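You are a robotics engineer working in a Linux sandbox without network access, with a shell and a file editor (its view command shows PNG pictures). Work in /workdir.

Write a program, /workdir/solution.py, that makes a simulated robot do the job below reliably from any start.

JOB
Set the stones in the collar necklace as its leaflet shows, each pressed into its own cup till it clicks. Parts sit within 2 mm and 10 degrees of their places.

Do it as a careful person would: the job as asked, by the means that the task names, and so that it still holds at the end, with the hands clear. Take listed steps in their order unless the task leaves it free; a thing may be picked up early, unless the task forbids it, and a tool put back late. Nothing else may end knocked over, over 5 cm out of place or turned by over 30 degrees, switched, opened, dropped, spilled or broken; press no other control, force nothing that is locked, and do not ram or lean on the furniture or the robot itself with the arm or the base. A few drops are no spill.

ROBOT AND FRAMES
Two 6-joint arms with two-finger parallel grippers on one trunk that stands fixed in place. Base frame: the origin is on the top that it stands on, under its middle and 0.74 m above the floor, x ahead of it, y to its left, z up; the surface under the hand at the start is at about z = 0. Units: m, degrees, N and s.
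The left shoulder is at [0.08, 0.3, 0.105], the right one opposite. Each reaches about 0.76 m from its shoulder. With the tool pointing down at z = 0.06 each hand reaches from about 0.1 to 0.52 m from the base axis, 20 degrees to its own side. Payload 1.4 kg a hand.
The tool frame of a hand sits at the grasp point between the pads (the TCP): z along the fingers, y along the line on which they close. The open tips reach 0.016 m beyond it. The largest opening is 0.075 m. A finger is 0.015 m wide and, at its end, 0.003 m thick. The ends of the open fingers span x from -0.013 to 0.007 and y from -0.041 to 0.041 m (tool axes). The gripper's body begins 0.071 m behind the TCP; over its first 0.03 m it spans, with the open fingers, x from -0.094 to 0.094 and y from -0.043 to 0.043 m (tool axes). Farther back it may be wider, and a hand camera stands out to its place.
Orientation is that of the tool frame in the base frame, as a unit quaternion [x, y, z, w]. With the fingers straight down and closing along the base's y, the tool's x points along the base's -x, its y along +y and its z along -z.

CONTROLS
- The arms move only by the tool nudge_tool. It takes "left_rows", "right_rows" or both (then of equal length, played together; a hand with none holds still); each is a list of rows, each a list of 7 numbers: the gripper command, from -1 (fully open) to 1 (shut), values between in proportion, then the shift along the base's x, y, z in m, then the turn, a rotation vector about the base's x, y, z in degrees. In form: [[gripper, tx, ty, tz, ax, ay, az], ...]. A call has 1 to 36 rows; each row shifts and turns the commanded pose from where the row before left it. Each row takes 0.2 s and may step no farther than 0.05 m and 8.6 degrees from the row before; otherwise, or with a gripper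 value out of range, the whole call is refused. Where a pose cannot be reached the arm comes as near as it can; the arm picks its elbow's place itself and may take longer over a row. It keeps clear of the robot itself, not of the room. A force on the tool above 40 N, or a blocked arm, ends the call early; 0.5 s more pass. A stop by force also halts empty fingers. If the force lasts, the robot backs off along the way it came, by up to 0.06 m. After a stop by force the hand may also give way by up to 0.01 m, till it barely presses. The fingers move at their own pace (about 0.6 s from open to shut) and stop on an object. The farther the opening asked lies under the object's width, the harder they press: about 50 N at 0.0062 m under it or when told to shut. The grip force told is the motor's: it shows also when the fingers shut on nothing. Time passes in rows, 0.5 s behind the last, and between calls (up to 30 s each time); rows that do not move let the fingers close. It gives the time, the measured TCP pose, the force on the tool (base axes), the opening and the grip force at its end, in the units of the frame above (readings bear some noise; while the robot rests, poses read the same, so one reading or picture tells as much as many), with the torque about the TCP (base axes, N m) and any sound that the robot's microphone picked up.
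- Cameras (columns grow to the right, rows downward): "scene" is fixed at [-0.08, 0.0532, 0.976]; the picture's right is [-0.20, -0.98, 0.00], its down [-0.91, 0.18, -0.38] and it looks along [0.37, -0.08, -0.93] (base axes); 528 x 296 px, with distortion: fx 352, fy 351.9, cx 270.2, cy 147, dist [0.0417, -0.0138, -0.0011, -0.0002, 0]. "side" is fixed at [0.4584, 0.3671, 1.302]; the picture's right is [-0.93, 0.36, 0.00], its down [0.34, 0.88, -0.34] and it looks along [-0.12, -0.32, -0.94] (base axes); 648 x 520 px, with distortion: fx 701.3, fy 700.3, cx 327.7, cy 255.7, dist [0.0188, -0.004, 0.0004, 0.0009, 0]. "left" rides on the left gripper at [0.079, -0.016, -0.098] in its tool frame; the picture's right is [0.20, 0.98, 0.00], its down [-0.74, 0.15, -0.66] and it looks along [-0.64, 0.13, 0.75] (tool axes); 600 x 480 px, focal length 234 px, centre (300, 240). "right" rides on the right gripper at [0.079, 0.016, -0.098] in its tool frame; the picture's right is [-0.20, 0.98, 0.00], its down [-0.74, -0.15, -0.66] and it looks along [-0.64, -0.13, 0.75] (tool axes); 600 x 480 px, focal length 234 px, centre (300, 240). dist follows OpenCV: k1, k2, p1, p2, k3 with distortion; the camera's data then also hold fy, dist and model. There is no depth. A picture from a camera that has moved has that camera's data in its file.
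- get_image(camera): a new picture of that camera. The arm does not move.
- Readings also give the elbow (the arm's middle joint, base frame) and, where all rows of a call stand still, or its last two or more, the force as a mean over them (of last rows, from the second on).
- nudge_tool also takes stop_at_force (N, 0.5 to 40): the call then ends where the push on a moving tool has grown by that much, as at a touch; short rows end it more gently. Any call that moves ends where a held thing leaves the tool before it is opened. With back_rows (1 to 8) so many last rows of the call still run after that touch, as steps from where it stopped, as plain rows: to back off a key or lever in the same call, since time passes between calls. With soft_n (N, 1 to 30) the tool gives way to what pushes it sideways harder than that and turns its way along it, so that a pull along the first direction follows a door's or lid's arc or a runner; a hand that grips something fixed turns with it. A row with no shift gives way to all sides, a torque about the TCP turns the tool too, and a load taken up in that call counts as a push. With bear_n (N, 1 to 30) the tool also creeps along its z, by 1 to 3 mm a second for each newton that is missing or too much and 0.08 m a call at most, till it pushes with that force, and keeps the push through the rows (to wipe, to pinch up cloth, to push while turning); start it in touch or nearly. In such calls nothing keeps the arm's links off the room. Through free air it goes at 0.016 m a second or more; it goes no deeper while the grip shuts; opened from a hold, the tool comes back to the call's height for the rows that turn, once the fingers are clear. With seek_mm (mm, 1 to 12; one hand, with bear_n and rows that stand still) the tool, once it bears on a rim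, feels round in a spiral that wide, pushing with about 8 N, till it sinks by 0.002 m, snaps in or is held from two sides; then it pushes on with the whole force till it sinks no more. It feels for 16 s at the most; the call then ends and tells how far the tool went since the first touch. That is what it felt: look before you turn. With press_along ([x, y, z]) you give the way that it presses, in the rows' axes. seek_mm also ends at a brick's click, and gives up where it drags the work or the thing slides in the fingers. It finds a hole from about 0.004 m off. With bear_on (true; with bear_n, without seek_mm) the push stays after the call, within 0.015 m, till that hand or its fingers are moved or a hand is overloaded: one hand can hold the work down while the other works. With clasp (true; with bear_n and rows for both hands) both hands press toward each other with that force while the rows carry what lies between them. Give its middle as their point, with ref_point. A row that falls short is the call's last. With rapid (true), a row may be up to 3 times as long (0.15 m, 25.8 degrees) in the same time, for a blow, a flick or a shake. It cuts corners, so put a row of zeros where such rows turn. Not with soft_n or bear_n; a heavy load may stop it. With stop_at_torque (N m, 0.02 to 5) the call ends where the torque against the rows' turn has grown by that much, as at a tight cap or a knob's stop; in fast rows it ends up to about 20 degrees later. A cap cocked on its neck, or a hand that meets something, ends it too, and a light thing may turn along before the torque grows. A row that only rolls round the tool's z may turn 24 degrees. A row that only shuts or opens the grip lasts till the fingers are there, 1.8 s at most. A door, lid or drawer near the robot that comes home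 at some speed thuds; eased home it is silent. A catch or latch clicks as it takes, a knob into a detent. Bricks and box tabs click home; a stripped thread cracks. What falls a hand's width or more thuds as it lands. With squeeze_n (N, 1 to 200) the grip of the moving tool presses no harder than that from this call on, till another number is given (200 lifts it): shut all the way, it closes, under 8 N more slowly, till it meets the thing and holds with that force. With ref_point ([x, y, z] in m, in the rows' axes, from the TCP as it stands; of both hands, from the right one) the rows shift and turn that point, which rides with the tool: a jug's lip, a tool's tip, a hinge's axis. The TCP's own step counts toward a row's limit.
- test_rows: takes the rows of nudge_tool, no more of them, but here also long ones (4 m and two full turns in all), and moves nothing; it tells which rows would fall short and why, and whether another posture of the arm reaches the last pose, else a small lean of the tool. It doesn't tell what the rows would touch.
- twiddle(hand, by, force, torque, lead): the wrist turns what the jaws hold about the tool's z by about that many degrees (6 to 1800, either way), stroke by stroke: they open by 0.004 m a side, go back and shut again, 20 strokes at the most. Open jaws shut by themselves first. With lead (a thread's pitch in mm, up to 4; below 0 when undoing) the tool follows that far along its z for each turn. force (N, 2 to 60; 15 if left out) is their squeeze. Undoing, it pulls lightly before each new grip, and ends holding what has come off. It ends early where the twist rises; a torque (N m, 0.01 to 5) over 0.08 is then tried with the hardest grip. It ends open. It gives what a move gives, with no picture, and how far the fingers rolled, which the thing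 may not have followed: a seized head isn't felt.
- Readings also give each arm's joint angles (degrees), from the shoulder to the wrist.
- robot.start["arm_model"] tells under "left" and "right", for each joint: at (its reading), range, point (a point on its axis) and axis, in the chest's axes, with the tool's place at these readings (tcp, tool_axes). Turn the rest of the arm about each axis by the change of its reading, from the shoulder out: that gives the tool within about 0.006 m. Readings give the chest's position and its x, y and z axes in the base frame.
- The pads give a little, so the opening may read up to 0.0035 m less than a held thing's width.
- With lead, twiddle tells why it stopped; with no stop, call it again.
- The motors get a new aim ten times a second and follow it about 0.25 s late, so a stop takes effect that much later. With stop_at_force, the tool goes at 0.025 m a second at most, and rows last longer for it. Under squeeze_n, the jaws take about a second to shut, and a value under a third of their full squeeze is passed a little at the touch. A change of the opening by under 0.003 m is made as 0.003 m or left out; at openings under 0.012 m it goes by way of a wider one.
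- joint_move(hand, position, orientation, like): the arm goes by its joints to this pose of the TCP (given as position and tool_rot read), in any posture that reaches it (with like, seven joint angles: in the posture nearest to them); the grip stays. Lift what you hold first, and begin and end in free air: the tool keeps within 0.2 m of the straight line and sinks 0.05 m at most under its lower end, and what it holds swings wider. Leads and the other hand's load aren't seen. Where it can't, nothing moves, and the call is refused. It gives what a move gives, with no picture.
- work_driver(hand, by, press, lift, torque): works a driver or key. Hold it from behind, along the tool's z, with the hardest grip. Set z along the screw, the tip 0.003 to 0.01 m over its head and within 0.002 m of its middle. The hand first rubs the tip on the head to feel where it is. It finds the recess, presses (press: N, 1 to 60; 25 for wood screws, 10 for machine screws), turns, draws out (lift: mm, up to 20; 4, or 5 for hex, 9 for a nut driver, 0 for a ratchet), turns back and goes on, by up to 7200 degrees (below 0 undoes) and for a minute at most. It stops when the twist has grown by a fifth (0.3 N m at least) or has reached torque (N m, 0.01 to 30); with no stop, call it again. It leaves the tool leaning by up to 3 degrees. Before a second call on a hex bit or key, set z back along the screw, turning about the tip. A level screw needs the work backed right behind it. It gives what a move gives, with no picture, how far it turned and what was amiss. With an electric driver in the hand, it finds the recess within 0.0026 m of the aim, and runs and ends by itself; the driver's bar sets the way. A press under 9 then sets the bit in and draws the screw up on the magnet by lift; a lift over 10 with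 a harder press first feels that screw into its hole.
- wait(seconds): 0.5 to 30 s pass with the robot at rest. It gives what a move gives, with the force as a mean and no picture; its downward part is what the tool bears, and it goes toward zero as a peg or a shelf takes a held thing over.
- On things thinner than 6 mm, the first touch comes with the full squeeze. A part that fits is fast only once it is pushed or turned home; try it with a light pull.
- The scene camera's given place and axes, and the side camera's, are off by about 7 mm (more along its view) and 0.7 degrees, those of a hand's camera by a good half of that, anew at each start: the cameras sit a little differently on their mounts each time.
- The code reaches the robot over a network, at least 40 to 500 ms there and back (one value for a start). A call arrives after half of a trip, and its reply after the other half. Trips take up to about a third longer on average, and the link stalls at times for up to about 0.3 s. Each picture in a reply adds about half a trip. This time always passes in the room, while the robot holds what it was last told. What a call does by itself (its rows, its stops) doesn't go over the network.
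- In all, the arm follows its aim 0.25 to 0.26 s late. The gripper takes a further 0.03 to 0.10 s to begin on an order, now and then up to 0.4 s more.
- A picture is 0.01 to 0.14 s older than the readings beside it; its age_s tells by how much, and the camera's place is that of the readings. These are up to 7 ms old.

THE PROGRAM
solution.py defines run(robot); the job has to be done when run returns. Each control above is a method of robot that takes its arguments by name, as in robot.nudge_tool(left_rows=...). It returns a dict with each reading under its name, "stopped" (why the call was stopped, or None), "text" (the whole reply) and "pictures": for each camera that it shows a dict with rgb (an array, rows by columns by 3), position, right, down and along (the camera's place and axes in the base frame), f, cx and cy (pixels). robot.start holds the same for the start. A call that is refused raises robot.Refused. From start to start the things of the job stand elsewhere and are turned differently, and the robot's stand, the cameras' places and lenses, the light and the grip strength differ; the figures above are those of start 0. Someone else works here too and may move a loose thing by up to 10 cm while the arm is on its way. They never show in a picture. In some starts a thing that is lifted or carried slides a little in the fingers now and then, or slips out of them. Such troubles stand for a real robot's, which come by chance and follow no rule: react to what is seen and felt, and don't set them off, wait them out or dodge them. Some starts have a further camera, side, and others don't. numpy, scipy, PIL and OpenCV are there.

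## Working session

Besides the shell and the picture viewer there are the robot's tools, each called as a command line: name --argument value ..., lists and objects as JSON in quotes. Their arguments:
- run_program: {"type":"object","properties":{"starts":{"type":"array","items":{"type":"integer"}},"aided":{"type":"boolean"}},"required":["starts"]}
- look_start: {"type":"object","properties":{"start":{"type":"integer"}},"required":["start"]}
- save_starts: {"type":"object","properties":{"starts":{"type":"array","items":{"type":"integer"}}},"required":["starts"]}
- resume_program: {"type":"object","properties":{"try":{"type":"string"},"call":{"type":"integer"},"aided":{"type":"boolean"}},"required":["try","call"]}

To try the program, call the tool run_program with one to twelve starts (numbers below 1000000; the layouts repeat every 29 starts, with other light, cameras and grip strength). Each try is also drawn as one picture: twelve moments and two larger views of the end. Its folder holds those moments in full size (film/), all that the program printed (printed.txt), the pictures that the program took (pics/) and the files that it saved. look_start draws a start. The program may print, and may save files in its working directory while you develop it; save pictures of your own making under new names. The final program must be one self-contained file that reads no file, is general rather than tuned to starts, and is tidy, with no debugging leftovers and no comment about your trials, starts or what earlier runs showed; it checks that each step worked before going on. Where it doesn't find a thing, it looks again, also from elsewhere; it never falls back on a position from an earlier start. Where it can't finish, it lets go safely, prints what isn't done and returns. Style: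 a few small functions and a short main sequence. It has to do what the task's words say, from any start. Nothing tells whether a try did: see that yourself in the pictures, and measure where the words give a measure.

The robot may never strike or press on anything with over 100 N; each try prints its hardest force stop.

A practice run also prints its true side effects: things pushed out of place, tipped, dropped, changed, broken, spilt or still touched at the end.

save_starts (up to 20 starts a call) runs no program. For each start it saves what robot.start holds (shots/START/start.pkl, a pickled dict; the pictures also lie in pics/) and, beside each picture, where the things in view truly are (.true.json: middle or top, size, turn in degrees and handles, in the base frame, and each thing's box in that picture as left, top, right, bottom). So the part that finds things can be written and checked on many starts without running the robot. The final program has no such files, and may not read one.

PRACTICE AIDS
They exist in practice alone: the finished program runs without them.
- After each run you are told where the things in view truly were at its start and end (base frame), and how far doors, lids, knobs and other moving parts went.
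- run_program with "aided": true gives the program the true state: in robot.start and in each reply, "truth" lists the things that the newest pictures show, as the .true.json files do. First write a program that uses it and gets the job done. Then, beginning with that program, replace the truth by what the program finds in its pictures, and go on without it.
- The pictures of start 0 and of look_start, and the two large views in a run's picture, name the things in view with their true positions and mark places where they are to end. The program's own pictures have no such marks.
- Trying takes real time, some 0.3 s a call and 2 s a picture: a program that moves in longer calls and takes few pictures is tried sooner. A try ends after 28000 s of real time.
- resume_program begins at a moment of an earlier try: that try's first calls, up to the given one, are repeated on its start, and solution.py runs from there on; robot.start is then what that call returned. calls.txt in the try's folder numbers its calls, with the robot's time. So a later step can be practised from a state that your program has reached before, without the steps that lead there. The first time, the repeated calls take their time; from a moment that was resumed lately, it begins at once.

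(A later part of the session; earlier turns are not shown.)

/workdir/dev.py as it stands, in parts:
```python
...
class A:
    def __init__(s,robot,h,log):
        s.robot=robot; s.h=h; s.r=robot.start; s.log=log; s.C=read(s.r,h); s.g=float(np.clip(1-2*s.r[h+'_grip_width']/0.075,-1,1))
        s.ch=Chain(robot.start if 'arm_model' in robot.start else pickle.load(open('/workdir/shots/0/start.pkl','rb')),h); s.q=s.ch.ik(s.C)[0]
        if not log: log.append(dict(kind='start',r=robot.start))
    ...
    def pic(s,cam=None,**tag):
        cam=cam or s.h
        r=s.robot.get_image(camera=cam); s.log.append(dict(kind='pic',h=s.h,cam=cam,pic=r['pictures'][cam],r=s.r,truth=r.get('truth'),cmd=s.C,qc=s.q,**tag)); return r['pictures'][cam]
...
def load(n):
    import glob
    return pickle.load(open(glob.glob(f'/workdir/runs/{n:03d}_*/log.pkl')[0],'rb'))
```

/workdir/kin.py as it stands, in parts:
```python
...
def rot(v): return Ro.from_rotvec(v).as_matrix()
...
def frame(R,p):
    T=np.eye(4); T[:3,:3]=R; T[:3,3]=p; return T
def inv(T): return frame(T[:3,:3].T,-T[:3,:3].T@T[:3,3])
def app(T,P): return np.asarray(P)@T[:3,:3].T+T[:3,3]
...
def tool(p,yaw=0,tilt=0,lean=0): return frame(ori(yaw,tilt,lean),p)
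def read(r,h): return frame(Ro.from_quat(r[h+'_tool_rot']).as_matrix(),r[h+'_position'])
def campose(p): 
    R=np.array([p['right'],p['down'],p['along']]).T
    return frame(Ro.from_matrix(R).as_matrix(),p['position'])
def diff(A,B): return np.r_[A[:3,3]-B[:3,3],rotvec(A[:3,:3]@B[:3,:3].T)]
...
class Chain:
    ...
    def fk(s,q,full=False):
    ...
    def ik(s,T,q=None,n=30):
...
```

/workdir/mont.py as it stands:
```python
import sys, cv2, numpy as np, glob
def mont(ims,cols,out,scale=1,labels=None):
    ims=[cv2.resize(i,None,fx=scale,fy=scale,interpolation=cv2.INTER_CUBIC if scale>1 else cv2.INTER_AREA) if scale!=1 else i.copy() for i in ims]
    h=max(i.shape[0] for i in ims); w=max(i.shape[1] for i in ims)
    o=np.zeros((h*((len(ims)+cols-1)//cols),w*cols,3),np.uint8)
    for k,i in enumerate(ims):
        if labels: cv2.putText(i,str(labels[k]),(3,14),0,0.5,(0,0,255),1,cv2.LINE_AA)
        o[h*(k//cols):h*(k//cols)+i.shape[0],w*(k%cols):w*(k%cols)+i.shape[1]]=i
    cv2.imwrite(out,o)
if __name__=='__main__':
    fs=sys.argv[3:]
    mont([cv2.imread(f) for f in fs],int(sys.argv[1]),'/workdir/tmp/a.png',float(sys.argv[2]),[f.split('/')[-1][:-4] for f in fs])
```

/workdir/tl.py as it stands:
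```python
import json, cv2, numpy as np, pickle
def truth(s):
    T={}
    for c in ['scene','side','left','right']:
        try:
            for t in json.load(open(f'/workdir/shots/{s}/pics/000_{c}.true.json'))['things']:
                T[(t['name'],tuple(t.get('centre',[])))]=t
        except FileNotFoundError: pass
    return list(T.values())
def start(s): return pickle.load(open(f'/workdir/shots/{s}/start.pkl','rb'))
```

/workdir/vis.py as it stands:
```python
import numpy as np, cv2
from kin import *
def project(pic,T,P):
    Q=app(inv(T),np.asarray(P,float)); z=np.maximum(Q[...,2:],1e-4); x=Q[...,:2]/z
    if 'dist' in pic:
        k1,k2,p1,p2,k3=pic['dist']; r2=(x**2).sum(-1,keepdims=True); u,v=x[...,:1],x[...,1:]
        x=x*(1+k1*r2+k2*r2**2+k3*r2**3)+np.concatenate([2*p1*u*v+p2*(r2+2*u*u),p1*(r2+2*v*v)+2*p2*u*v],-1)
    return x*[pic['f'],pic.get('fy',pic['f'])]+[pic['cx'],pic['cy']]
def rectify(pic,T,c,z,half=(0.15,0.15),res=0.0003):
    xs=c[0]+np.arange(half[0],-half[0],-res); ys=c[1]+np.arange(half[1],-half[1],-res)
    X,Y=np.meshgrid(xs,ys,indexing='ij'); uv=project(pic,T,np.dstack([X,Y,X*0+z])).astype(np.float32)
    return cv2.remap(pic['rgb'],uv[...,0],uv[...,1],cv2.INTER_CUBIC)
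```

```bash
cd /workdir; python3 - <<'E'
from dev import *; from vis import *; from tl import *
L=load(6)
for h in ('left','right'):
    P=[e for e in L if e['kind']=='pic' and e['tag']=='collar' and e['h']==h]
    M=[inv(read(e['r'],h))@campose(e['pic']) for e in P]
    D=np.array([diff(m,M[0]) for m in M])
    print(np.mean([m[:3,3] for m in M],0)*1000, D[:,:3].std(0)*1000, np.degrees(D[:,3:].std(0)))
    print(np.round(Ro.from_matrix([m[:3,:3] for m in M]).mean().as_matrix(),4))
    E=np.array([diff(read(e['r'],h),e['cmd']) for e in P]); print('err',np.round(E[:,:3].mean(0)*1000,1),np.round(E[:,:3].std(0)*1000,1),np.degrees(E[:,3:]).std(0))
    ch=Chain(L[0]['r'],h)
    dq=np.array([ch.ik(read(e['r'],h),e['qc'])[0]-e['qc'] for e in P]); mv=np.sign(np.diff([e['qc'] for e in P],axis=0))
    print(np.round(np.degrees(np.c_[dq[1:]*mv][:14]),2))
E
```

```text
[ 78.79039298 -16.50070606 -96.25170094] [0.40188242 0.32356078 0.16611619] [0.06132404 0.0608657  0.03964626]
[[ 2.031e-01 -7.387e-01 -6.426e-01]
 [ 9.792e-01  1.529e-01  1.338e-01]
 [-6.000e-04 -6.564e-01  7.544e-01]]
err [-0.6 -0.2 -0.2] [1.7 2.  3.6] [0.49917368 0.43770299 0.54982761]
[[-0.17 -0.78 -0.38 -0.21 -0.66 -0.43]
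 [-0.2  -0.53 -0.19  0.2  -0.41 -0.29]
 [-0.25 -0.95 -0.88 -0.47 -0.44 -0.46]
 [-0.23 -1.47 -1.28  0.19 -0.51 -0.25]
 [-0.14 -0.86 -0.82 -0.49 -0.52 -0.33]
 [-0.24 -0.71 -0.66 -0.31 -0.56 -0.42]
 [ 0.08 -0.95 -0.78 -0.51  0.02 -0.5 ]
 [-0.41 -0.35 -0.26 -0.   -0.3  -0.37]
 [-0.14 -0.66 -0.61 -0.43 -0.87 -0.51]
 [-0.19 -0.7  -0.13  0.09 -0.19 -0.13]
 [-0.22 -0.42 -0.01  0.12 -0.57 -0.02]
 [-0.14 -1.01 -0.44 -0.32 -0.27 -0.39]
 [-0.39 -0.61 -0.4  -0.14 -0.32 -0.61]
 [-0.3  -0.8  -0.32 -0.44 -0.59 -0.47]]
[ 78.69375253  16.60472295 -98.97725982] [0.52779077 0.4108127  0.21167827] [0.04557603 0.0675506  0.04531678]
[[-2.027e-01 -7.384e-01 -6.431e-01]
 [ 9.792e-01 -1.535e-01 -1.325e-01]
 [-9.000e-04 -6.566e-01  7.542e-01]]
err [-0.4 -0.5 -0.4] [1.3 1.6 3.3] [0.53186339 0.53385969 0.45454696]
[[-0.18 -0.65 -0.33 -0.46 -0.61 -0.31]
 [-0.19 -0.31 -0.07 -0.39 -0.45 -0.56]
 [-0.26 -0.17 -0.62 -0.52 -0.36 -0.31]
 [-0.15 -0.79 -0.95 -0.66 -0.69 -0.33]
 [-0.15 -1.06 -1.13 -0.83 -0.54 -0.49]
 [-0.3   0.35 -0.58 -0.37 -0.36 -0.24]
 [-0.12 -0.74 -0.71 -0.44 -0.4  -0.24]
 [-0.29 -0.4  -0.12 -0.13 -0.26 -0.26]
 [-0.09 -0.76 -0.82 -0.42 -0.42 -0.18]
 [-0.22 -0.34 -0.3  -0.33 -0.34 -0.38]
 [-0.32 -0.68 -0.08 -0.17 -0.36 -0.6 ]
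 [-0.16 -0.33 -0.32 -0.32 -0.2  -0.52]
 [-0.16 -0.8  -0.66 -0.47 -0.43 -0.44]
 [-0.26 -0.99 -0.83 -0.45 -0.29 -0.26]]
```

```bash
cd /workdir; cat >> vis.py <<'E'
from scipy.ndimage import map_coordinates
def proj(T,P):
    Q=app(inv(T),P); return Q[...,:2]/np.maximum(Q[...,2:],1e-4)*234+[299.5,239.5]
def sample(img,uv):
    return cv2.remap(img,uv[...,0].astype(np.float32),uv[...,1].astype(np.float32),cv2.INTER_CUBIC,borderMode=cv2.BORDER_REPLICATE)
def gray(pic): return pic['rgb'].astype(np.float32).mean(2)
def steps(img,uv,n,reach):
    "offset along n of the strongest fall of brightness; strength"
    t=np.arange(-reach-1,reach+1.01,0.5)
    tang=n[:,::-1]*[1,-1]
    prof=sum(sample(img,uv[:,None]+t[None,:,None]*n[:,None]+k*tang[:,None]) for k in (-1,0,1))/3
    g=(prof[:,:-2]-prof[:,2:]); t=t[1:-1]
    k=np.argmax(g[:,1:-1],1)+1; i=np.arange(len(k)); a,b,c=g[i,k-1],g[i,k],g[i,k+1]
    ok=(b>=a)&(b>=c)
    off=t[k]+0.5*np.clip(0.5*(a-c)/np.minimum(a-2*b+c,-1e-6),-.5,.5)
    return off,np.where(ok,b/(prof[i,k+1]+10),0)
E
cat > ba.py <<'E'
from dev import *; from vis import *
import cv2, sys
from scipy.interpolate import CubicSpline
from scipy.optimize import least_squares
# all in mm, collar frame (origin collar centre, z absolute)
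ANG=np.arange(0,121,10)
P0=dict(r0x=-19.,r1x=-13,r1y=31,r2x=4.5,r2y=56.5,r3x=31,r3y=73.5,s1x=-51,s1y=38,s2x=-31.5,s2y=70.5,ox=-56,dx=-102,
  rr=8.2,sq=8.7,oa=15.2,ob=11.2,dr=9.7,dl=19.,wall=1.5,zf=12.,zt=17.,zc=15.,zp=12.,mx=135.,my=255.,bx=-5.,zb=10.,discx=60.,discr=58.,zd=19.,f=234.)
for a,r in zip(ANG,[90,89,87.4,85.9,84.9,84.9,85.9,87.7,90.3,93.5,97.5,100.5,104.7]): P0[f'o{a}']=r
def ring(kind,p,grow):
    "points and outward normals"
    if kind=='round':
        a=np.arange(20)*2*np.pi/20; n=np.c_[np.cos(a),np.sin(a)]; return n*(p['rr']+grow),n
    if kind=='oval':
        a=np.arange(28)*2*np.pi/28; n=np.c_[np.cos(a)/p['oa'],np.sin(a)/p['ob']]; n/=np.linalg.norm(n,axis=1)[:,None]
        return np.c_[np.cos(a)*p['oa'],np.sin(a)*p['ob']]+grow*n,n
    if kind=='square':
        a=np.repeat(np.radians([45,135,225,315]),5); n=np.c_[np.cos(a),np.sin(a)]; t=np.tile(np.linspace(-5,5,5),4)
        return n*(p['sq']+grow)+t[:,None]*n[:,::-1]*[1,-1],n
    if kind=='drop':
        a0=np.arccos(p['dr']/p['dl']); a=np.linspace(a0,2*np.pi-a0,16); n=np.c_[np.cos(a),np.sin(a)]; P=n*p['dr']
        tip=np.array([p['dl'],0]); t=np.linspace(.15,.75,5)[:,None]
        P=np.r_[P,P[0]+(tip-P[0])*t,P[-1]+(tip-P[-1])*t]; n=np.r_[n,[n[0]]*5,[n[-1]]*5]
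        return P+grow*n,n
def cups(p):
    C=[('round',p['r0x'],0),('oval',p['ox'],0),('drop',p['dx'],0)]
    for s in (1,-1):
        C+=[('round',p[f'r{k}x'],s*p[f'r{k}y']) for k in (1,2,3)]+[('square',p[f's{k}x'],s*p[f's{k}y']) for k in (1,2)]
    return C
def model(p):
    "rows: x,y,z,nx,ny (bright->dark direction), facing normal sign, wall height, type"
    E=[]
    def add(P,z,n,dark,face,h,ty): E.append(np.c_[P,np.full(len(P),z),n,np.tile([dark,face,h,ty],(len(P),1))])
    for kind,x,y in cups(p):
        P,n=ring(kind,p,0); add(P+[x,y],p['zf'],n,1,-1,3,0)
        P,n=ring(kind,p,p['wall']); add(P+[x,y],p['zp'],n,-1,1,4.5,1); add(P+[x,y],p['zt'],n,1,1,4.5,2)
    rs=[p[f'o{a}'] for a in ANG]; sp=CubicSpline(np.radians(np.r_[-ANG[:0:-1],ANG]),np.r_[rs[:0:-1],rs])
    a=np.radians(np.arange(-118,118.1,2)); r=sp(a); dr=sp(a,1); d=np.c_[-np.cos(a),np.sin(a)]; dd=np.c_[np.sin(a),np.cos(a)]
    n=r[:,None]*d-dr[:,None]*dd; n/=np.linalg.norm(n,axis=1)[:,None]
    add(r[:,None]*d+[-30,0],p['zp'],n,1,0,0,3)
    for s in (1,-1):
        t=np.linspace(-245,245,70); add(np.c_[t*0+s*p['mx']+p['bx'],t],p['zb'],np.tile([s,0],(70,1)),-1,0,0,4)
        t=np.linspace(-125,125,40); add(np.c_[t+p['bx'],t*0+s*p['my']],p['zb'],np.tile([0,s],(40,1)),-1,0,0,4)
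    a=np.radians(np.linspace(110,250,40)); n=np.c_[np.cos(a),np.sin(a)]
    add(n*p['discr']+[p['discx'],0],p['zd'],n,1,0,0,5)
    return np.vstack(E)
def pj(T,P,f):
    Q=app(inv(T),P); return Q[...,:2]/np.maximum(Q[...,2:],1e-4)*f+[299.5,239.5],Q[...,2]
def handmask(h,w):
    m=np.zeros((480,600),np.uint8); k=w/0.075
    lerp=lambda a,b:np.array(a)*(1-k)+np.array(b)*k
    f1=lerp([[300,200],[220,320],[220,380],[310,380],[310,200]],[[228,188],[72,318],[120,400],[205,400],[242,190]])
    f2=lerp([[298,200],[290,380],[392,400],[375,300],[312,200]],[[360,215],[345,380],[502,400],[470,320],[378,215]])
    for f in (f1,f2,np.array([[110,340],[500,340],[500,480],[110,480]])): cv2.fillPoly(m,[f.astype(np.int32)],1)
    if h=='right': m=m[:,::-1].copy()
    return cv2.dilate(m,np.ones((25,25),np.uint8))
def measure(e,T,E,f,reach,types,c):
    P=E[:,:3]/1000+c; n3=np.c_[E[:,3:5],np.zeros(len(E))]
    uv,z=pj(T,P,f); uv2,_=pj(T,P+1e-4*np.cross(n3,[0,0,1]),f); uv3,_=pj(T,P+1e-4*n3,f)
    t=uv2-uv; n=t[:,::-1]*[1,-1]; n/=np.linalg.norm(n,axis=1)[:,None]+1e-12; n*=np.sign(((uv3-uv)*n).sum(1))[:,None]*E[:,5:6]
    view=T[:3,3]-P; 
    band=np.abs(((pj(T,P+np.c_[0*z,0*z,E[:,7]/1000],f)[0]-uv)*n).sum(1))
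    ok=(z>0.03)&(z<0.3)&(uv[:,0]>4)&(uv[:,0]<595)&(uv[:,1]>4)&(uv[:,1]<475)&np.isin(E[:,8],types)&(view[:,2]/np.linalg.norm(view,axis=1)>0.4)
    ok&=(E[:,6]==0)|((np.sign((view*n3).sum(1))==E[:,6])&(band>2))
    ok&=~((E[:,8]==3)&((view*n3).sum(1)>0)&(reach<2.1))
    i=np.flatnonzero(ok); i=i[e['mask'][uv[i,1].astype(int),uv[i,0].astype(int)]==0]
    off,s=steps(e['g'],uv[i],n[i],reach); k=s>0.1
    i=i[k]; return i,uv[i]+off[k,None]*n[i],n[i]
def pert(T,x): return frame(rot(x[3:])@T[:3,:3],T[:3,3]+x[:3])
def fitpose(e,T,E,f,c,sched):
    for reach,types in sched:
        i,uv,n=measure(e,T,E,f,reach,types,c); P=E[i,:3]/1000+c
        r=least_squares(lambda x:np.r_[((pj(pert(T,x),P,f)[0]-uv)*n).sum(1),x/([0.01]*3+[0.05]*3)*reach/4],np.zeros(6),loss='cauchy',f_scale=max(reach/6,0.4),x_scale=[1e-3]*3+[1e-2]*3)
        T=pert(T,r.x)
    return T,r.fun[:-6]
SCHED=[(20,[3,4,5]),(10,[3,4,5]),(5,[3,4,5]),(3,[3,4,5]),(2.5,range(6)),(1.5,range(6))]
def prep(L,tag='collar'):
    V=[e for e in L if e['kind']=='pic' and e.get('tag')==tag]
    for e in V: e['g']=gray(e['pic']); e['mask']=handmask(e['h'],e['r'][e['h']+'_grip_width'])
    return V
if __name__=='__main__':
    V=prep(load(6)); c=np.array([0.365,-0.02,0]); p=dict(P0); E=model(p)
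    for e in V: e['T'],r=fitpose(e,campose(e['pic']),E,234,c,SCHED); e['res']=r
    print([ (len(e['res']),round(float(np.median(abs(e['res']))),2)) for e in V[::4]])
    free=[k for k in p if k not in ('zb','zc','f','r0x','o100')]+sys.argv[1:]
    for it in range(6):
        E=model(p); M=[measure(e,e['T'],E,p['f'],2 if it<3 else 1.5,range(6),c) for e in V]
        for gn in range(3):
            E=model(p); dE=[]
            for k in free: p2=dict(p); p2[k]+=0.01; dE.append((model(p2),p2['f']))
            S=np.eye(len(free))*1e-2; b=np.zeros(len(free)); back=[]; allr=[];ty=[]
            for e,(i,uv,n) in zip(V,M):
                res=lambda T,E,f:((pj(T,E[i,:3]/1000+c,f)[0]-uv)*n).sum(1)
                r=res(e['T'],E,p['f']); w=1/(1+(r/0.4)**2); allr.append(r); ty.append(E[i,8])
                Jm=np.array([(res(e['T'],*d)-r)/0.01 for d in dE]).T; Jp=np.array([(res(pert(e['T'],x*1e-5),E,p['f'])-r)/1e-5 for x in np.eye(6)]).T
                H=np.linalg.inv(Jp.T*w@Jp+np.eye(6)*100); W=Jm.T*w@Jp
                S+=Jm.T*w@Jm-W@H@W.T; b+=Jm.T*w@r-W@H@(Jp.T*w@r); back.append((H,W,Jp.T*w@r))
            d=-np.linalg.solve(S,b)
            for k,v in zip(free,d): p[k]+=v
            for e,(H,W,g) in zip(V,back): e['T']=pert(e['T'],-H@(g+W.T@d))
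        allr=np.concatenate(allr);ty=np.concatenate(ty)
        print(it,[(int((ty==t).sum()),round(float(np.median(abs(allr[ty==t]))),2),round(float(np.median(allr[ty==t])),2)) for t in range(6)])
    print({k:round(float(v),2) for k,v in p.items()})
    pickle.dump((p,[e['T'] for e in V]),open('tmp/ba.pkl','wb'))
    from mont import mont
    ims=[]
    for e in V[3::18]:
        im=cv2.resize(e['pic']['rgb'][...,::-1],None,fx=3,fy=3,interpolation=cv2.INTER_CUBIC); E=model(p)
        i,uv,n=measure(e,e['T'],E,p['f'],1.5,range(6),c)
        for u in pj(e['T'],E[i,:3]/1000+c,p['f'])[0]: cv2.circle(im,tuple(int(x) for x in (u+.5)*3),1,(255,0,0),-1)
        ims.append(im[:720,450:1350])
    mont(ims,2,'tmp/a.png')
E
time python3 ba.py
```

```text
[(305, 0.43), (323, 0.53), (346, 0.42), (142, 0.26), (224, 0.42), (277, 0.39), (225, 0.38), (312, 0.41), (266, 0.45), (212, 0.43), (228, 0.48), (176, 0.26), (225, 0.36), (190, 0.53), (228, 0.24), (318, 0.5), (119, 0.43), (208, 0.33)]
0 [(2499, 0.28, -0.08), (3279, 0.27, 0.09), (3438, 0.48, -0.25), (3618, 0.18, -0.08), (3286, 0.1, -0.0), (1494, 0.2, -0.03)]
1 [(3024, 0.12, -0.02), (3842, 0.13, 0.0), (4006, 0.2, -0.03), (3695, 0.09, -0.02), (3393, 0.08, -0.01), (1940, 0.25, -0.1)]
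2 [(3613, 0.06, -0.01), (4275, 0.07, -0.03), (4354, 0.1, -0.02), (3742, 0.06, 0.0), (3451, 0.06, -0.01), (1954, 0.1, -0.0)]
3 [(3635, 0.06, -0.01), (4298, 0.07, -0.02), (4357, 0.09, -0.02), (3745, 0.06, 0.0), (3441, 0.06, -0.0), (1949, 0.09, -0.0)]
4 [(3657, 0.06, -0.01), (4318, 0.07, -0.02), (4379, 0.09, -0.02), (3745, 0.06, -0.0), (3442, 0.06, -0.01), (1948, 0.09, -0.0)]
5 [(3658, 0.06, -0.01), (4316, 0.07, -0.02), (4379, 0.09, -0.02), (3745, 0.06, -0.0), (3443, 0.06, -0.01), (1947, 0.09, -0.0)]
{'r0x': -19.0, 'r1x': -12.8, 'r1y': 30.46, 'r2x': 4.8, 'r2y': 56.09, 'r3x': 31.01, 'r3y': 72.78, 's1x': -50.65, 's1y': 37.75, 's2x': -30.81, 's2y': 70.14, 'ox': -55.97, 'dx': -101.92, 'rr': 8.26, 'sq': 8.79, 'oa': 15.24, 'ob': 11.28, 'dr': 9.79, 'dl': 19.69, 'wall': 1.99, 'zf': 13.4, 'zt': 17.16, 'zc': 15.0, 'zp': 13.45, 'mx': 135.78, 'my': 255.74, 'bx': -3.0, 'zb': 10.0, 'discx': 58.96, 'discr': 58.43, 'zd': 17.17, 'f': 234.0, 'o0': 88.94, 'o10': 88.22, 'o20': 86.68, 'o30': 85.07, 'o40': 84.07, 'o50': 84.17, 'o60': 85.37, 'o70': 87.54, 'o80': 90.43, 'o90': 93.81, 'o100': 97.5, 'o110': 101.43, 'o120': 105.47}
real	0m6.818s
user	0m9.986s
sys	0m0.265s
```

View /workdir/tmp/a.png

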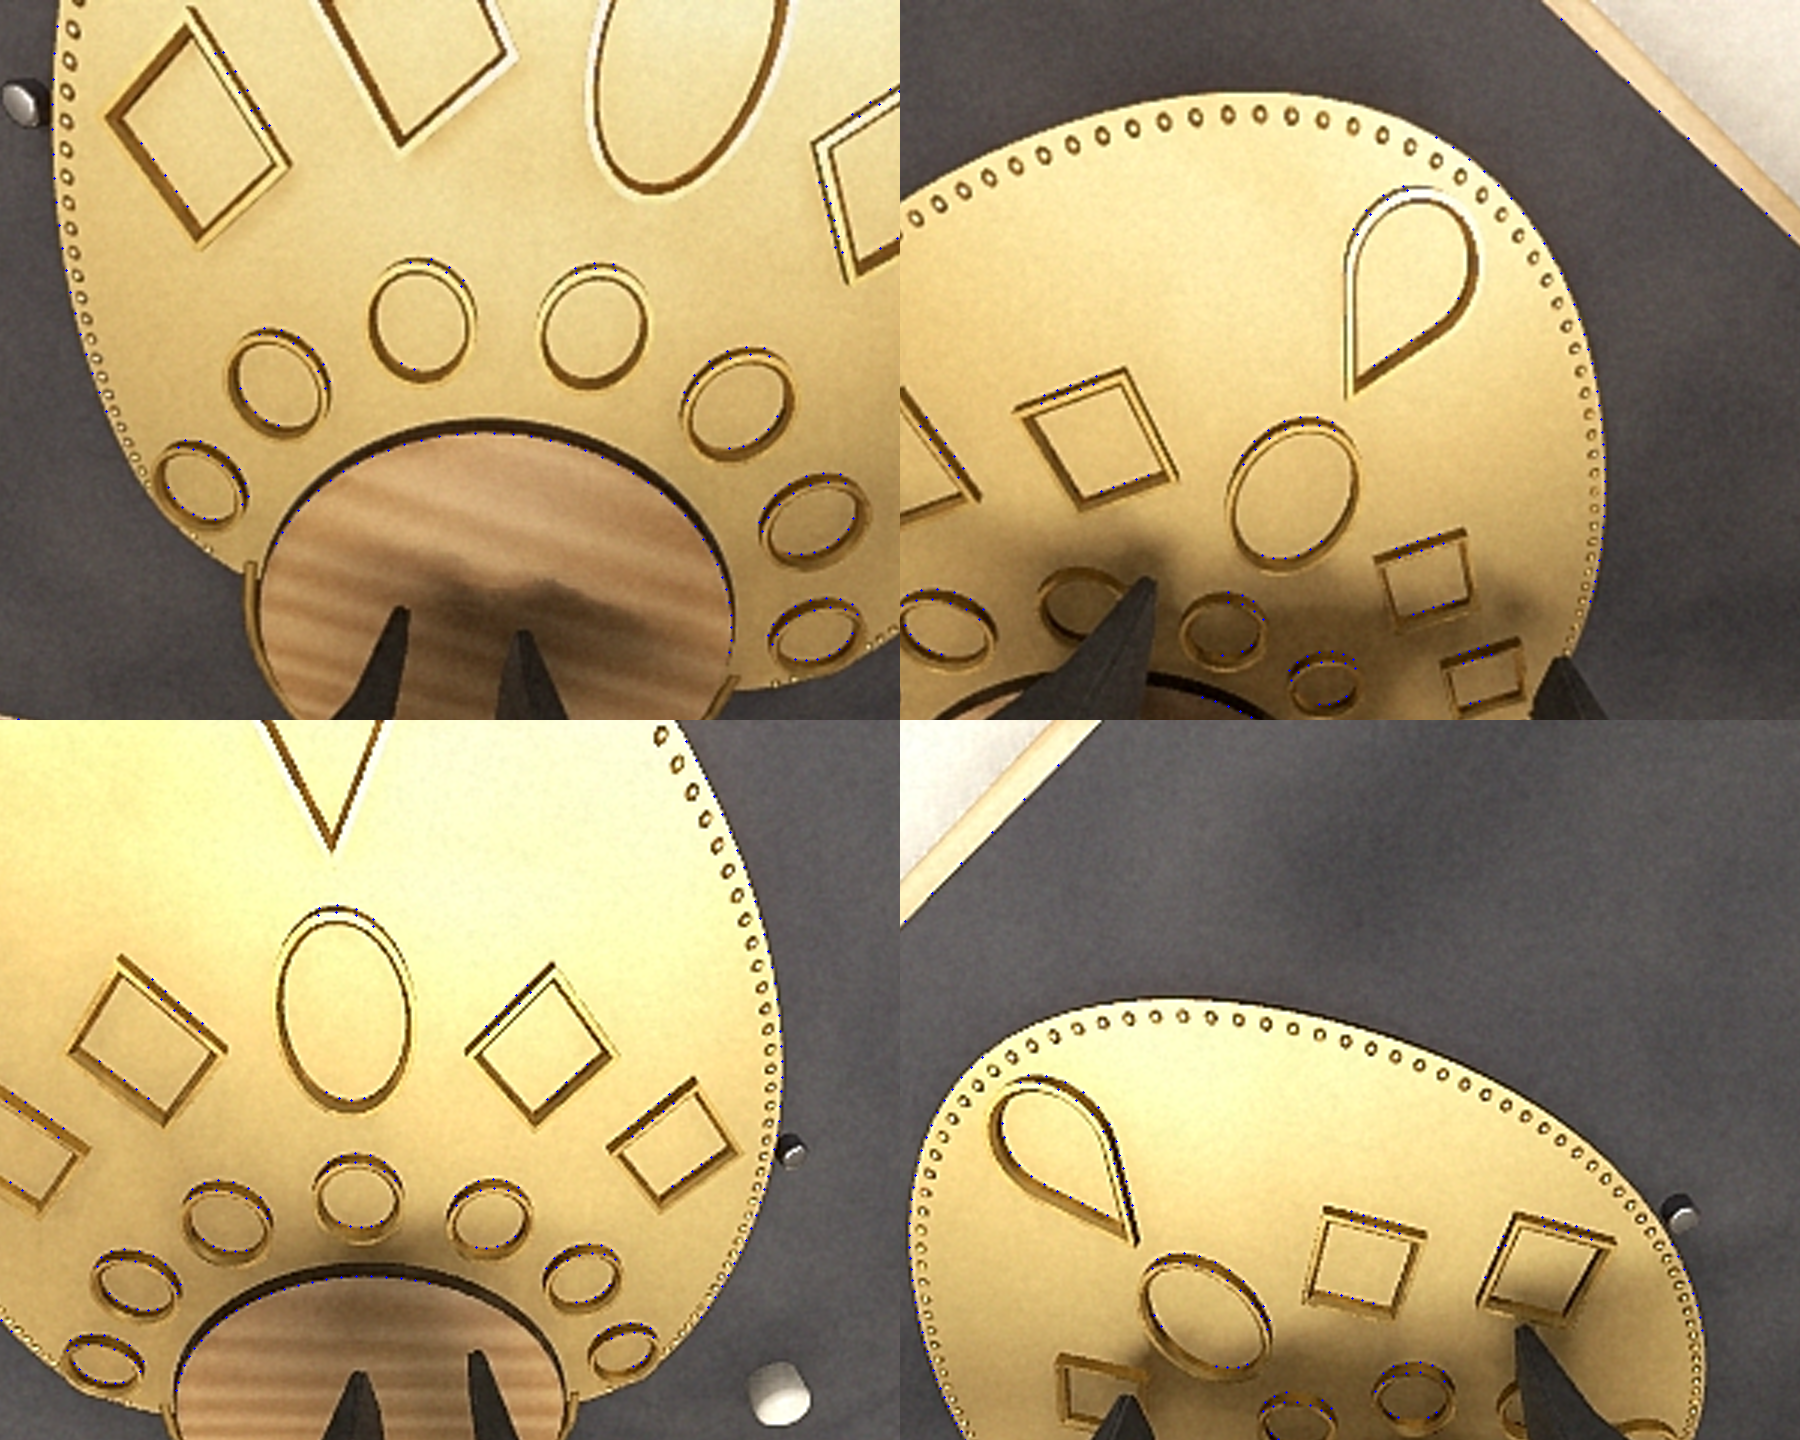

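```bash
cd /workdir
cat > errm.py <<'E'
from dev import *; from vis import *; from ba import *
L=load(6); V=prep(L); p,Ts=pickle.load(open('tmp/ba.pkl','rb'))
for e,T in zip(V,Ts): e['T']=T.copy(); e['T'][0,3]-=0.002
np.set_printoptions(linewidth=200,suppress=True,precision=2)
for h in ('left','right'):
    W=[e for e in V if e['h']==h]; ch=Chain(L[0]['r'],h)
    Ms=[inv(read(e['r'],h))@campose(e['pic']) for e in W]
    M0=frame(Ro.from_matrix([m[:3,:3] for m in Ms]).mean().as_matrix(),np.mean([m[:3,3] for m in Ms],0))
    D=np.array([diff(e['T'],campose(e['pic'])) for e in W]); print(h,'raw',D[:,:3].mean(0)*1e3,D[:,:3].std(0)*1e3,np.degrees(D[:,3:]).mean(0),np.degrees(D[:,3:]).std(0))
    for src in ('cam','read'):
        Q=np.array([ch.ik(campose(e['pic'])@inv(M0) if src=='cam' else read(e['r'],h),e['qc'])[0] for e in W]); QC=np.array([e['qc'] for e in W])
        mv=np.sign(np.diff(np.r_[Q[:1],Q],axis=0))
        def lever(q):
            T,J,P,A=ch.fk(q,True); c=app(T,[-0.04,0,-0.11]); 
            return np.array([np.cross(c-p,[0,0,-1])@a for p,a in zip(P,A)])
        LV=np.array([lever(q) for q in Q])
        for name,F in (('off',[]),('off+flex',[LV]),('off+back',[mv]),('off+flex+back',[LV,mv]),('+gain',[LV,mv,Q-Q.mean(0)])):
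            def res(x):
                M=M0@frame(rot(x[3:6]),x[:3]); B=frame(rot(x[9:12]*0),x[6:9]*0); dq=x[12:18]+sum(f*x[18+6*k:24+6*k] for k,f in enumerate(F))+0*Q
                return np.array([diff(B@ch.fk(q+d)@M,e['T']) for q,d,e in zip(Q,dq,W)])
            r=least_squares(lambda x:np.r_[(res(x)*[1,1,1,.2,.2,.2]).ravel()/3e-4,x/0.05],np.zeros(18+6*len(F))); R=res(r.x)
            print(' ',src,name,R[:,:3].std(0)*1e3,np.degrees(R[:,3:]).std(0))
            if src=='cam' and len(F)>=2: print('     mount',r.x[:3]*1e3,np.degrees(r.x[3:6]),'\n',np.degrees(r.x[12:].reshape(-1,6)))
E
python3 errm.py
```

```text
left raw [ 3.89  2.1  -1.35] [3.1  3.27 2.33] [-0.89  1.23 -0.87] [0.28 1.22 0.43]
  cam off [2.56 1.06 1.22] [0.22 1.15 0.35]
  cam off+flex [2.56 1.05 1.15] [0.22 1.12 0.35]
  cam off+back [2.36 1.12 1.18] [0.2  1.13 0.28]
  cam off+flex+back [2.35 1.1  1.13] [0.21 1.11 0.28]
     mount [0.54 0.18 6.07] [ 0.07 -0.59  0.39] 
 [[-0.65 -0.45 -0.18  0.54 -1.56 -0.69]
 [-0.    1.03 -0.31  4.84 18.27  2.4 ]
 [-0.18 -0.    0.01 -0.09 -0.08 -0.01]]
  cam +gain [2.34 1.1  1.12] [0.22 1.11 0.29]
     mount [ 0.55 -0.27  6.58] [ 0.   -0.61  0.37] 
 [[-0.65  0.57 -1.27  0.75 -1.57 -0.69]
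 [ 0.   -1.35  3.13  3.61  5.86  2.37]
 [-0.18 -0.01  0.01 -0.08 -0.06  0.01]
 [ 0.03  0.61  0.07 -0.03 -0.92 -0.02]]
  read off [2.6  1.05 1.21] [0.22 1.17 0.36]
  read off+flex [2.6  1.03 1.14] [0.22 1.14 0.36]
  read off+back [2.4  1.11 1.17] [0.21 1.14 0.29]
  read off+flex+back [2.38 1.08 1.13] [0.22 1.12 0.29]
  read +gain [2.37 1.08 1.12] [0.23 1.12 0.3 ]
right raw [-1.98  2.61 -4.25] [2.2  3.12 2.04] [-1.62 -0.37  0.49] [0.21 0.37 0.44]
  cam off [1.14 0.95 0.72] [0.18 0.32 0.49]
  cam off+flex [1.11 0.96 0.67] [0.15 0.27 0.49]
  cam off+back [0.99 0.66 0.66] [0.16 0.32 0.43]
  cam off+flex+back [0.99 0.6  0.61] [0.14 0.27 0.43]
     mount [ 4.76 -3.04  0.19] [ 0.11  0.16 -0.11] 
 [[ 0.36  0.77 -0.8   0.48  1.44 -0.15]
 [-0.   -0.05  0.58  9.45 10.82 -0.16]
 [-0.16 -0.05  0.02 -0.01 -0.04 -0.08]]
  cam +gain [1.01 0.61 0.59] [0.14 0.26 0.42]
     mount [ 4.79 -3.3   0.63] [ 0.02  0.17 -0.1 ] 
 [[ 0.35  0.41 -0.5   0.67  1.42 -0.15]
 [ 0.    0.84 -0.77  6.12 -0.97  0.07]
 [-0.17 -0.05  0.02  0.01 -0.03 -0.11]
 [ 0.1  -0.32 -0.15 -0.72 -0.89  0.07]]
  read off [1.12 0.89 0.74] [0.19 0.33 0.49]
  read off+flex [1.09 0.9  0.69] [0.15 0.28 0.48]
  read off+back [0.97 0.65 0.68] [0.16 0.33 0.43]
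  read off+flex+back [0.97 0.59 0.61] [0.14 0.28 0.43]
  read +gain [1.   0.6  0.58] [0.14 0.27 0.42]
```

```bash
cd /workdir; cat > plot.py <<'E'
import cv2, numpy as np
def scatter(x,y,title='',c=None,size=(330,250),line=False):
    w,h=size; im=np.full((h,w,3),255,np.uint8); x=np.array(x,float);y=np.array(y,float)
    x0,x1,y0,y1=x.min(),x.max()+1e-9,y.min(),y.max()+1e-9
    P=np.c_[10+(x-x0)/(x1-x0)*(w-20),h-10-(y-y0)/(y1-y0)*(h-40)].astype(np.int32)
    if line: cv2.polylines(im,[P],False,(150,150,150))
    for k,p in enumerate(P): cv2.circle(im,tuple(int(a) for a in p),3,(0,0,220) if c is not None and c[k]>0 else (200,80,0),-1)
    cv2.putText(im,f'{title} x[{x0:.3g},{x1:.3g}] y[{y0:.3g},{y1:.3g}]',(3,14),0,0.42,(0,0,0),1,cv2.LINE_AA); cv2.rectangle(im,(0,0),(w-1,h-1),(0,0,0))
    return im
E
cat > errm2.py <<'E'
from dev import *; from vis import *; from ba import *; from plot import *; from mont import mont
L=load(6); V=prep(L); p,Ts=pickle.load(open('tmp/ba.pkl','rb'))
for e,T in zip(V,Ts): e['T']=T.copy(); e['T'][0,3]-=0.002
np.set_printoptions(linewidth=200,suppress=True,precision=2)
ims=[]
for h,m in (('left',[0.54,0.18,6.07,0.07,-0.59,0.39]),('right',[4.76,-3.04,0.19,0.11,0.16,-0.11])):
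    W=[e for e in V if e['h']==h]; ch=Chain(L[0]['r'],h)
    Ms=[inv(read(e['r'],h))@campose(e['pic']) for e in W]
    M0=frame(Ro.from_matrix([m[:3,:3] for m in Ms]).mean().as_matrix(),np.mean([m[:3,3] for m in Ms],0))
    M=M0@frame(rot(np.radians(m[3:])),np.array(m[:3])/1000)
    Q=np.array([ch.ik(campose(e['pic'])@inv(M0),e['qc'])[0] for e in W]); QT=np.array([ch.ik(e['T']@inv(M),e['qc'])[0] for e in W])
    mv=np.sign(np.diff(np.r_[Q[:1],Q],axis=0))
    def lever(q):
        T,J,P,A=ch.fk(q,True); c=app(T,[-0.04,0,-0.11]); 
        return np.array([np.cross(c-p,[0,0,-1])@a for p,a in zip(P,A)])
    LV=np.array([lever(q) for q in Q])
    for j in range(6): ims.append(scatter(LV[:,j] if j else Q[:,0],np.degrees(QT-Q)[:,j],f'{h} J{j+1}',mv[:,j],size=(310,250)))
    for j in range(6): ims.append(scatter(np.degrees(Q[:,j]),np.degrees(QT-Q)[:,j],f'vs q J{j+1}',mv[:,j],size=(310,250)))
mont(ims,6,'tmp/a.png')
E
python3 errm2.py
```

```text
(no output)
```

View /workdir/tmp/a.png

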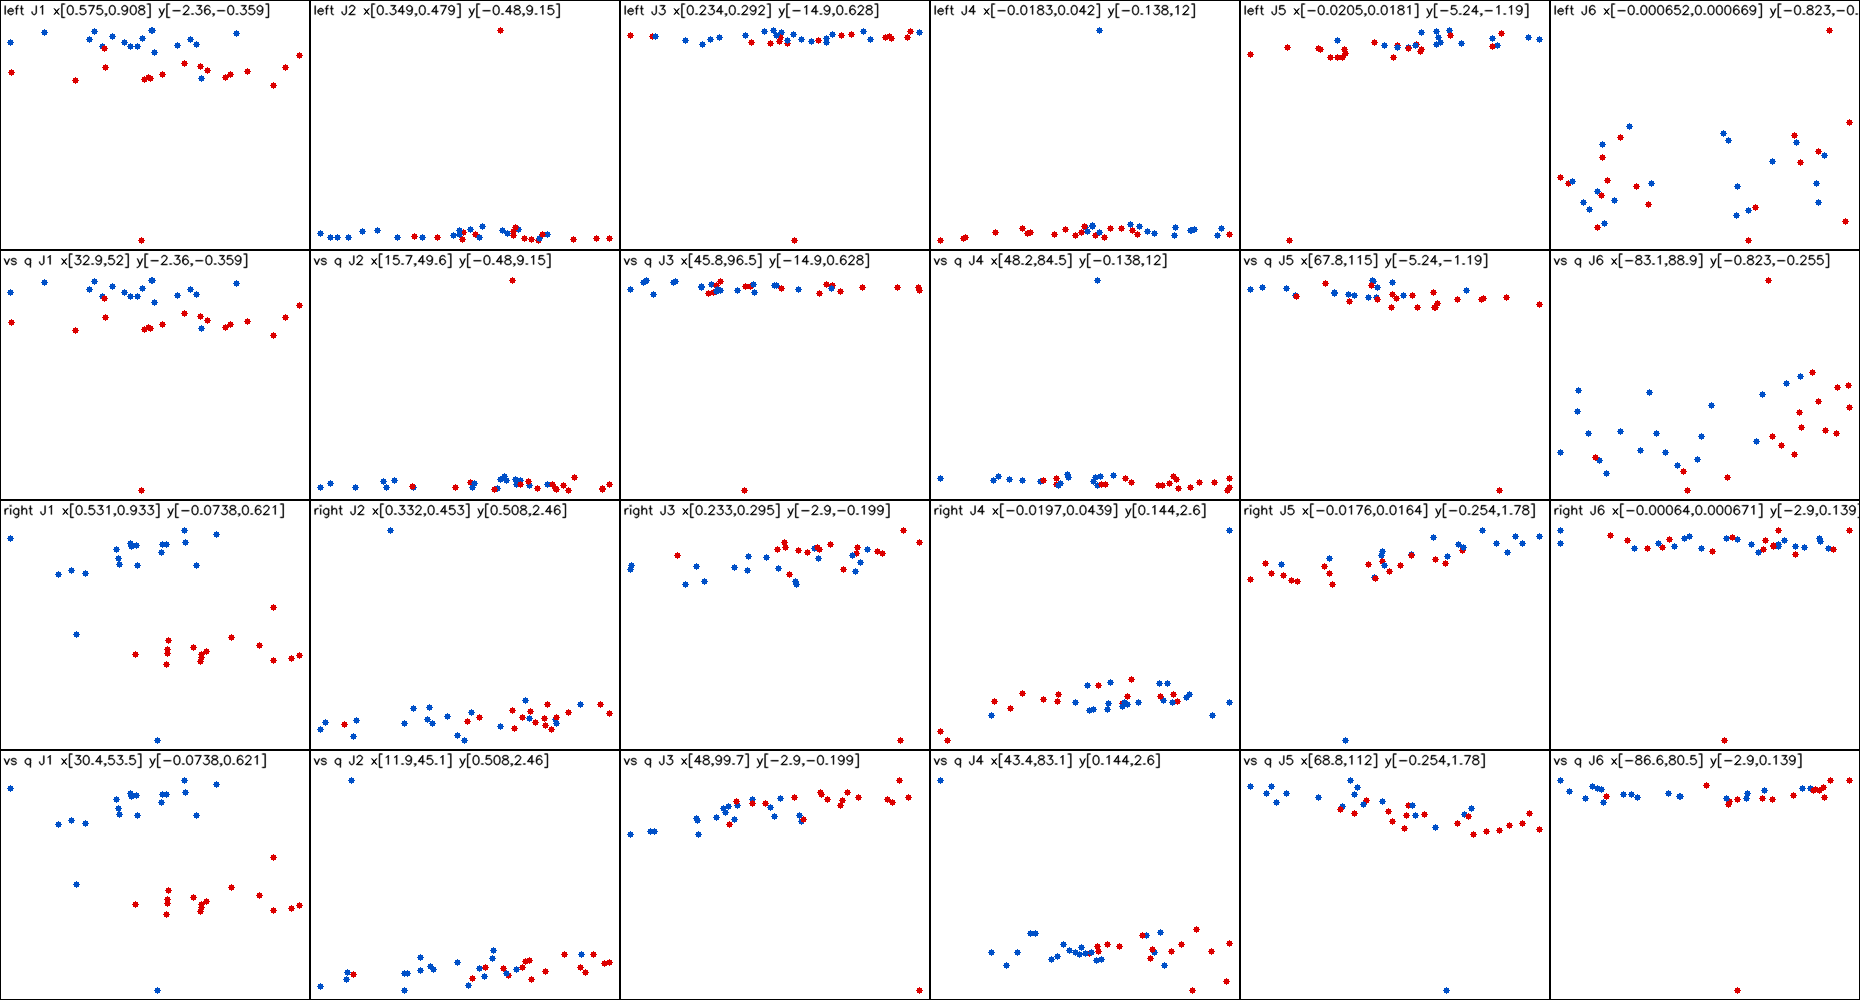

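```bash
cd /workdir; cat > errm.py <<'E'
from dev import *; from vis import *; from ba import *; from plot import *; from mont import mont
L=load(6); V=prep(L); p,Ts=pickle.load(open('tmp/ba.pkl','rb')); E=model(p); c=np.array([0.365,-0.02,0])
for e,T in zip(V,Ts):
    e['T']=T.copy(); e['T'][0,3]-=0.002
    i,uv,n=measure(e,T,E,234,1.5,range(6),c); r=((proj(T,E[i,:3]/1000+c)-uv)*n).sum(1); e['q']=(len(r),np.median(abs(r)))
print([(e['q'][0],round(float(e['q'][1]),2)) for e in V if e['q'][1]>0.1])
np.set_printoptions(linewidth=200,suppress=True,precision=2); ims=[]
for h in ('left','right'):
    W=[e for e in V if e['h']==h]; ch=Chain(L[0]['r'],h); good=np.array([e['q'][1]<0.12 for e in W]); good[0]=False
    Ms=[inv(read(e['r'],h))@campose(e['pic']) for e in W]
    M0=frame(Ro.from_matrix([m[:3,:3] for m in Ms]).mean().as_matrix(),np.mean([m[:3,3] for m in Ms],0))
    for src in ('cam','read'):
        Q=np.array([ch.ik(campose(e['pic'])@inv(M0) if src=='cam' else read(e['r'],h),e['qc'])[0] for e in W]); QC=np.array([e['qc'] for e in W])
        play=np.zeros(6); mv=[play]
        for d in np.diff(Q,axis=0): play=np.clip(play+d/np.radians(0.18),-1,1); mv.append(play)
        mv=np.array(mv)
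        def lever(q):
            T,J,P,A=ch.fk(q,True); c=app(T,[-0.04,0,-0.11]); 
            return np.array([np.cross(c-p,[0,0,-1])@a for p,a in zip(P,A)])
        LV=np.array([lever(q) for q in Q])
        for name,F in (('off',[]),('off+flex',[LV]),('off+back',[mv]),('off+flex+back',[LV,mv]),('+tanh',[LV,mv,np.tanh(LV/0.005)]),('+gain',[LV,mv,np.tanh(LV/0.005),Q-Q.mean(0)])):
            def res(x):
                M=M0@frame(rot(x[3:6]),x[:3]); B=frame(rot(x[9:12]*0),x[6:9]*(name=='+gain')); dq=x[12:18]+sum(f*x[18+6*k:24+6*k] for k,f in enumerate(F))+0*Q
                return np.array([diff(B@ch.fk(q+d)@M,e['T']) for q,d,e in zip(Q,dq,W)])[good]
            r=least_squares(lambda x:np.r_[(res(x)*[1,1,1,.2,.2,.2]).ravel()/3e-4,x/0.1],np.zeros(18+6*len(F)),loss='soft_l1'); R=res(r.x)
            print(h,src,name,R[:,:3].std(0)*1e3,np.degrees(R[:,3:]).std(0))
            if src=='cam' and len(F)>=3: print('     mount',r.x[:3]*1e3,np.degrees(r.x[3:6]),r.x[6:9]*1e3,'\n',np.degrees(r.x[12:].reshape(-1,6)))
            if src=='cam' and name=='+tanh':
                M=M0@frame(rot(r.x[3:6]),r.x[:3]); QT=np.array([ch.ik(e['T']@inv(M),e['qc'])[0] for e in W])
                for j in range(6): ims.append(scatter((LV[:,j] if 0<j<5 else Q[:,j])[good],np.degrees(QT-Q)[good,j],f'{h} J{j+1}',mv[good,j],size=(310,250)))
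mont(ims,6,'tmp/a.png')
E
python3 errm.py
```

```text
[(240, 0.11), (135, 0.34), (250, 0.59)]
left cam off [0.71 0.68 0.5 ] [0.13 0.11 0.19]
left cam off+flex [0.71 0.69 0.38] [0.06 0.05 0.18]
left cam off+back [0.3  0.25 0.48] [0.1  0.08 0.06]
left cam off+flex+back [0.26 0.22 0.34] [0.06 0.04 0.06]
left cam +tanh [0.22 0.21 0.34] [0.04 0.03 0.05]
     mount [0.88 1.02 5.04] [-0.02 -0.65  0.28] [-0.  0.  0.] 
 [[-0.58 -0.32  0.3   0.05 -1.43 -0.65]
 [ 0.    1.28 -1.65  3.75  5.01  0.  ]
 [-0.15 -0.04 -0.01 -0.02 -0.06 -0.03]
 [-0.   -0.32  0.3   0.11  0.07  0.3 ]]
left cam +gain [0.23 0.19 0.33] [0.04 0.03 0.05]
     mount [0.87 0.88 5.23] [-0.04 -0.67  0.28] [-0.34  0.11  0.65] 
 [[-0.6   0.08 -0.06  0.04 -1.43 -0.66]
 [-0.   -0.48  1.04  1.34  1.07  0.  ]
 [-0.16 -0.04 -0.   -0.01 -0.06 -0.04]
 [ 0.    0.08 -0.06  0.12  0.04  0.38]
 [ 0.08  0.27 -0.12 -0.13 -0.33  0.02]]
left read off [0.73 0.7  0.48] [0.13 0.12 0.19]
left read off+flex [0.73 0.69 0.36] [0.06 0.07 0.19]
left read off+back [0.29 0.28 0.43] [0.11 0.09 0.07]
left read off+flex+back [0.25 0.2  0.34] [0.05 0.06 0.07]
left read +tanh [0.22 0.17 0.33] [0.05 0.05 0.06]
left read +gain [0.21 0.17 0.31] [0.05 0.05 0.06]
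right cam off [0.79 0.78 0.6 ] [0.14 0.14 0.19]
right cam off+flex [0.75 0.81 0.5 ] [0.12 0.06 0.19]
right cam off+back [0.33 0.33 0.48] [0.11 0.13 0.09]
right cam off+flex+back [0.27 0.23 0.41] [0.1  0.06 0.09]
right cam +tanh [0.25 0.21 0.41] [0.08 0.05 0.08]
     mount [ 4.76 -2.21 -0.43] [ 0.06  0.11 -0.08] [-0.  0.  0.] 
 [[ 0.38  0.38 -0.36  0.23  1.47 -0.1 ]
 [ 0.   -0.11  1.44  1.53  3.63 -0.  ]
 [-0.17 -0.04  0.01  0.01 -0.07  0.  ]
 [ 0.    0.38 -0.36  0.17  0.08 -0.42]]
right cam +gain [0.2 0.2 0.4] [0.08 0.03 0.08]
     mount [ 4.72 -2.18 -0.41] [ 0.03  0.13 -0.08] [ 1.4   1.62 -3.23] 
 [[ 0.36 -0.16 -0.03  0.67  1.48 -0.12]
 [-0.    1.23 -0.62  2.71  0.35 -0.  ]
 [-0.16 -0.05 -0.01 -0.02 -0.07 -0.01]
 [-0.   -0.16 -0.03  0.17  0.05 -0.24]
 [ 0.16 -0.05  0.03  0.07 -0.34  0.02]]
right read off [0.76 0.71 0.6 ] [0.15 0.15 0.18]
right read off+flex [0.72 0.74 0.5 ] [0.13 0.08 0.18]
right read off+back [0.31 0.34 0.49] [0.12 0.15 0.09]
right read off+flex+back [0.28 0.21 0.4 ] [0.11 0.08 0.08]
right read +tanh [0.25 0.21 0.4 ] [0.09 0.07 0.08]
right read +gain [0.21 0.23 0.4 ] [0.09 0.06 0.08]
```

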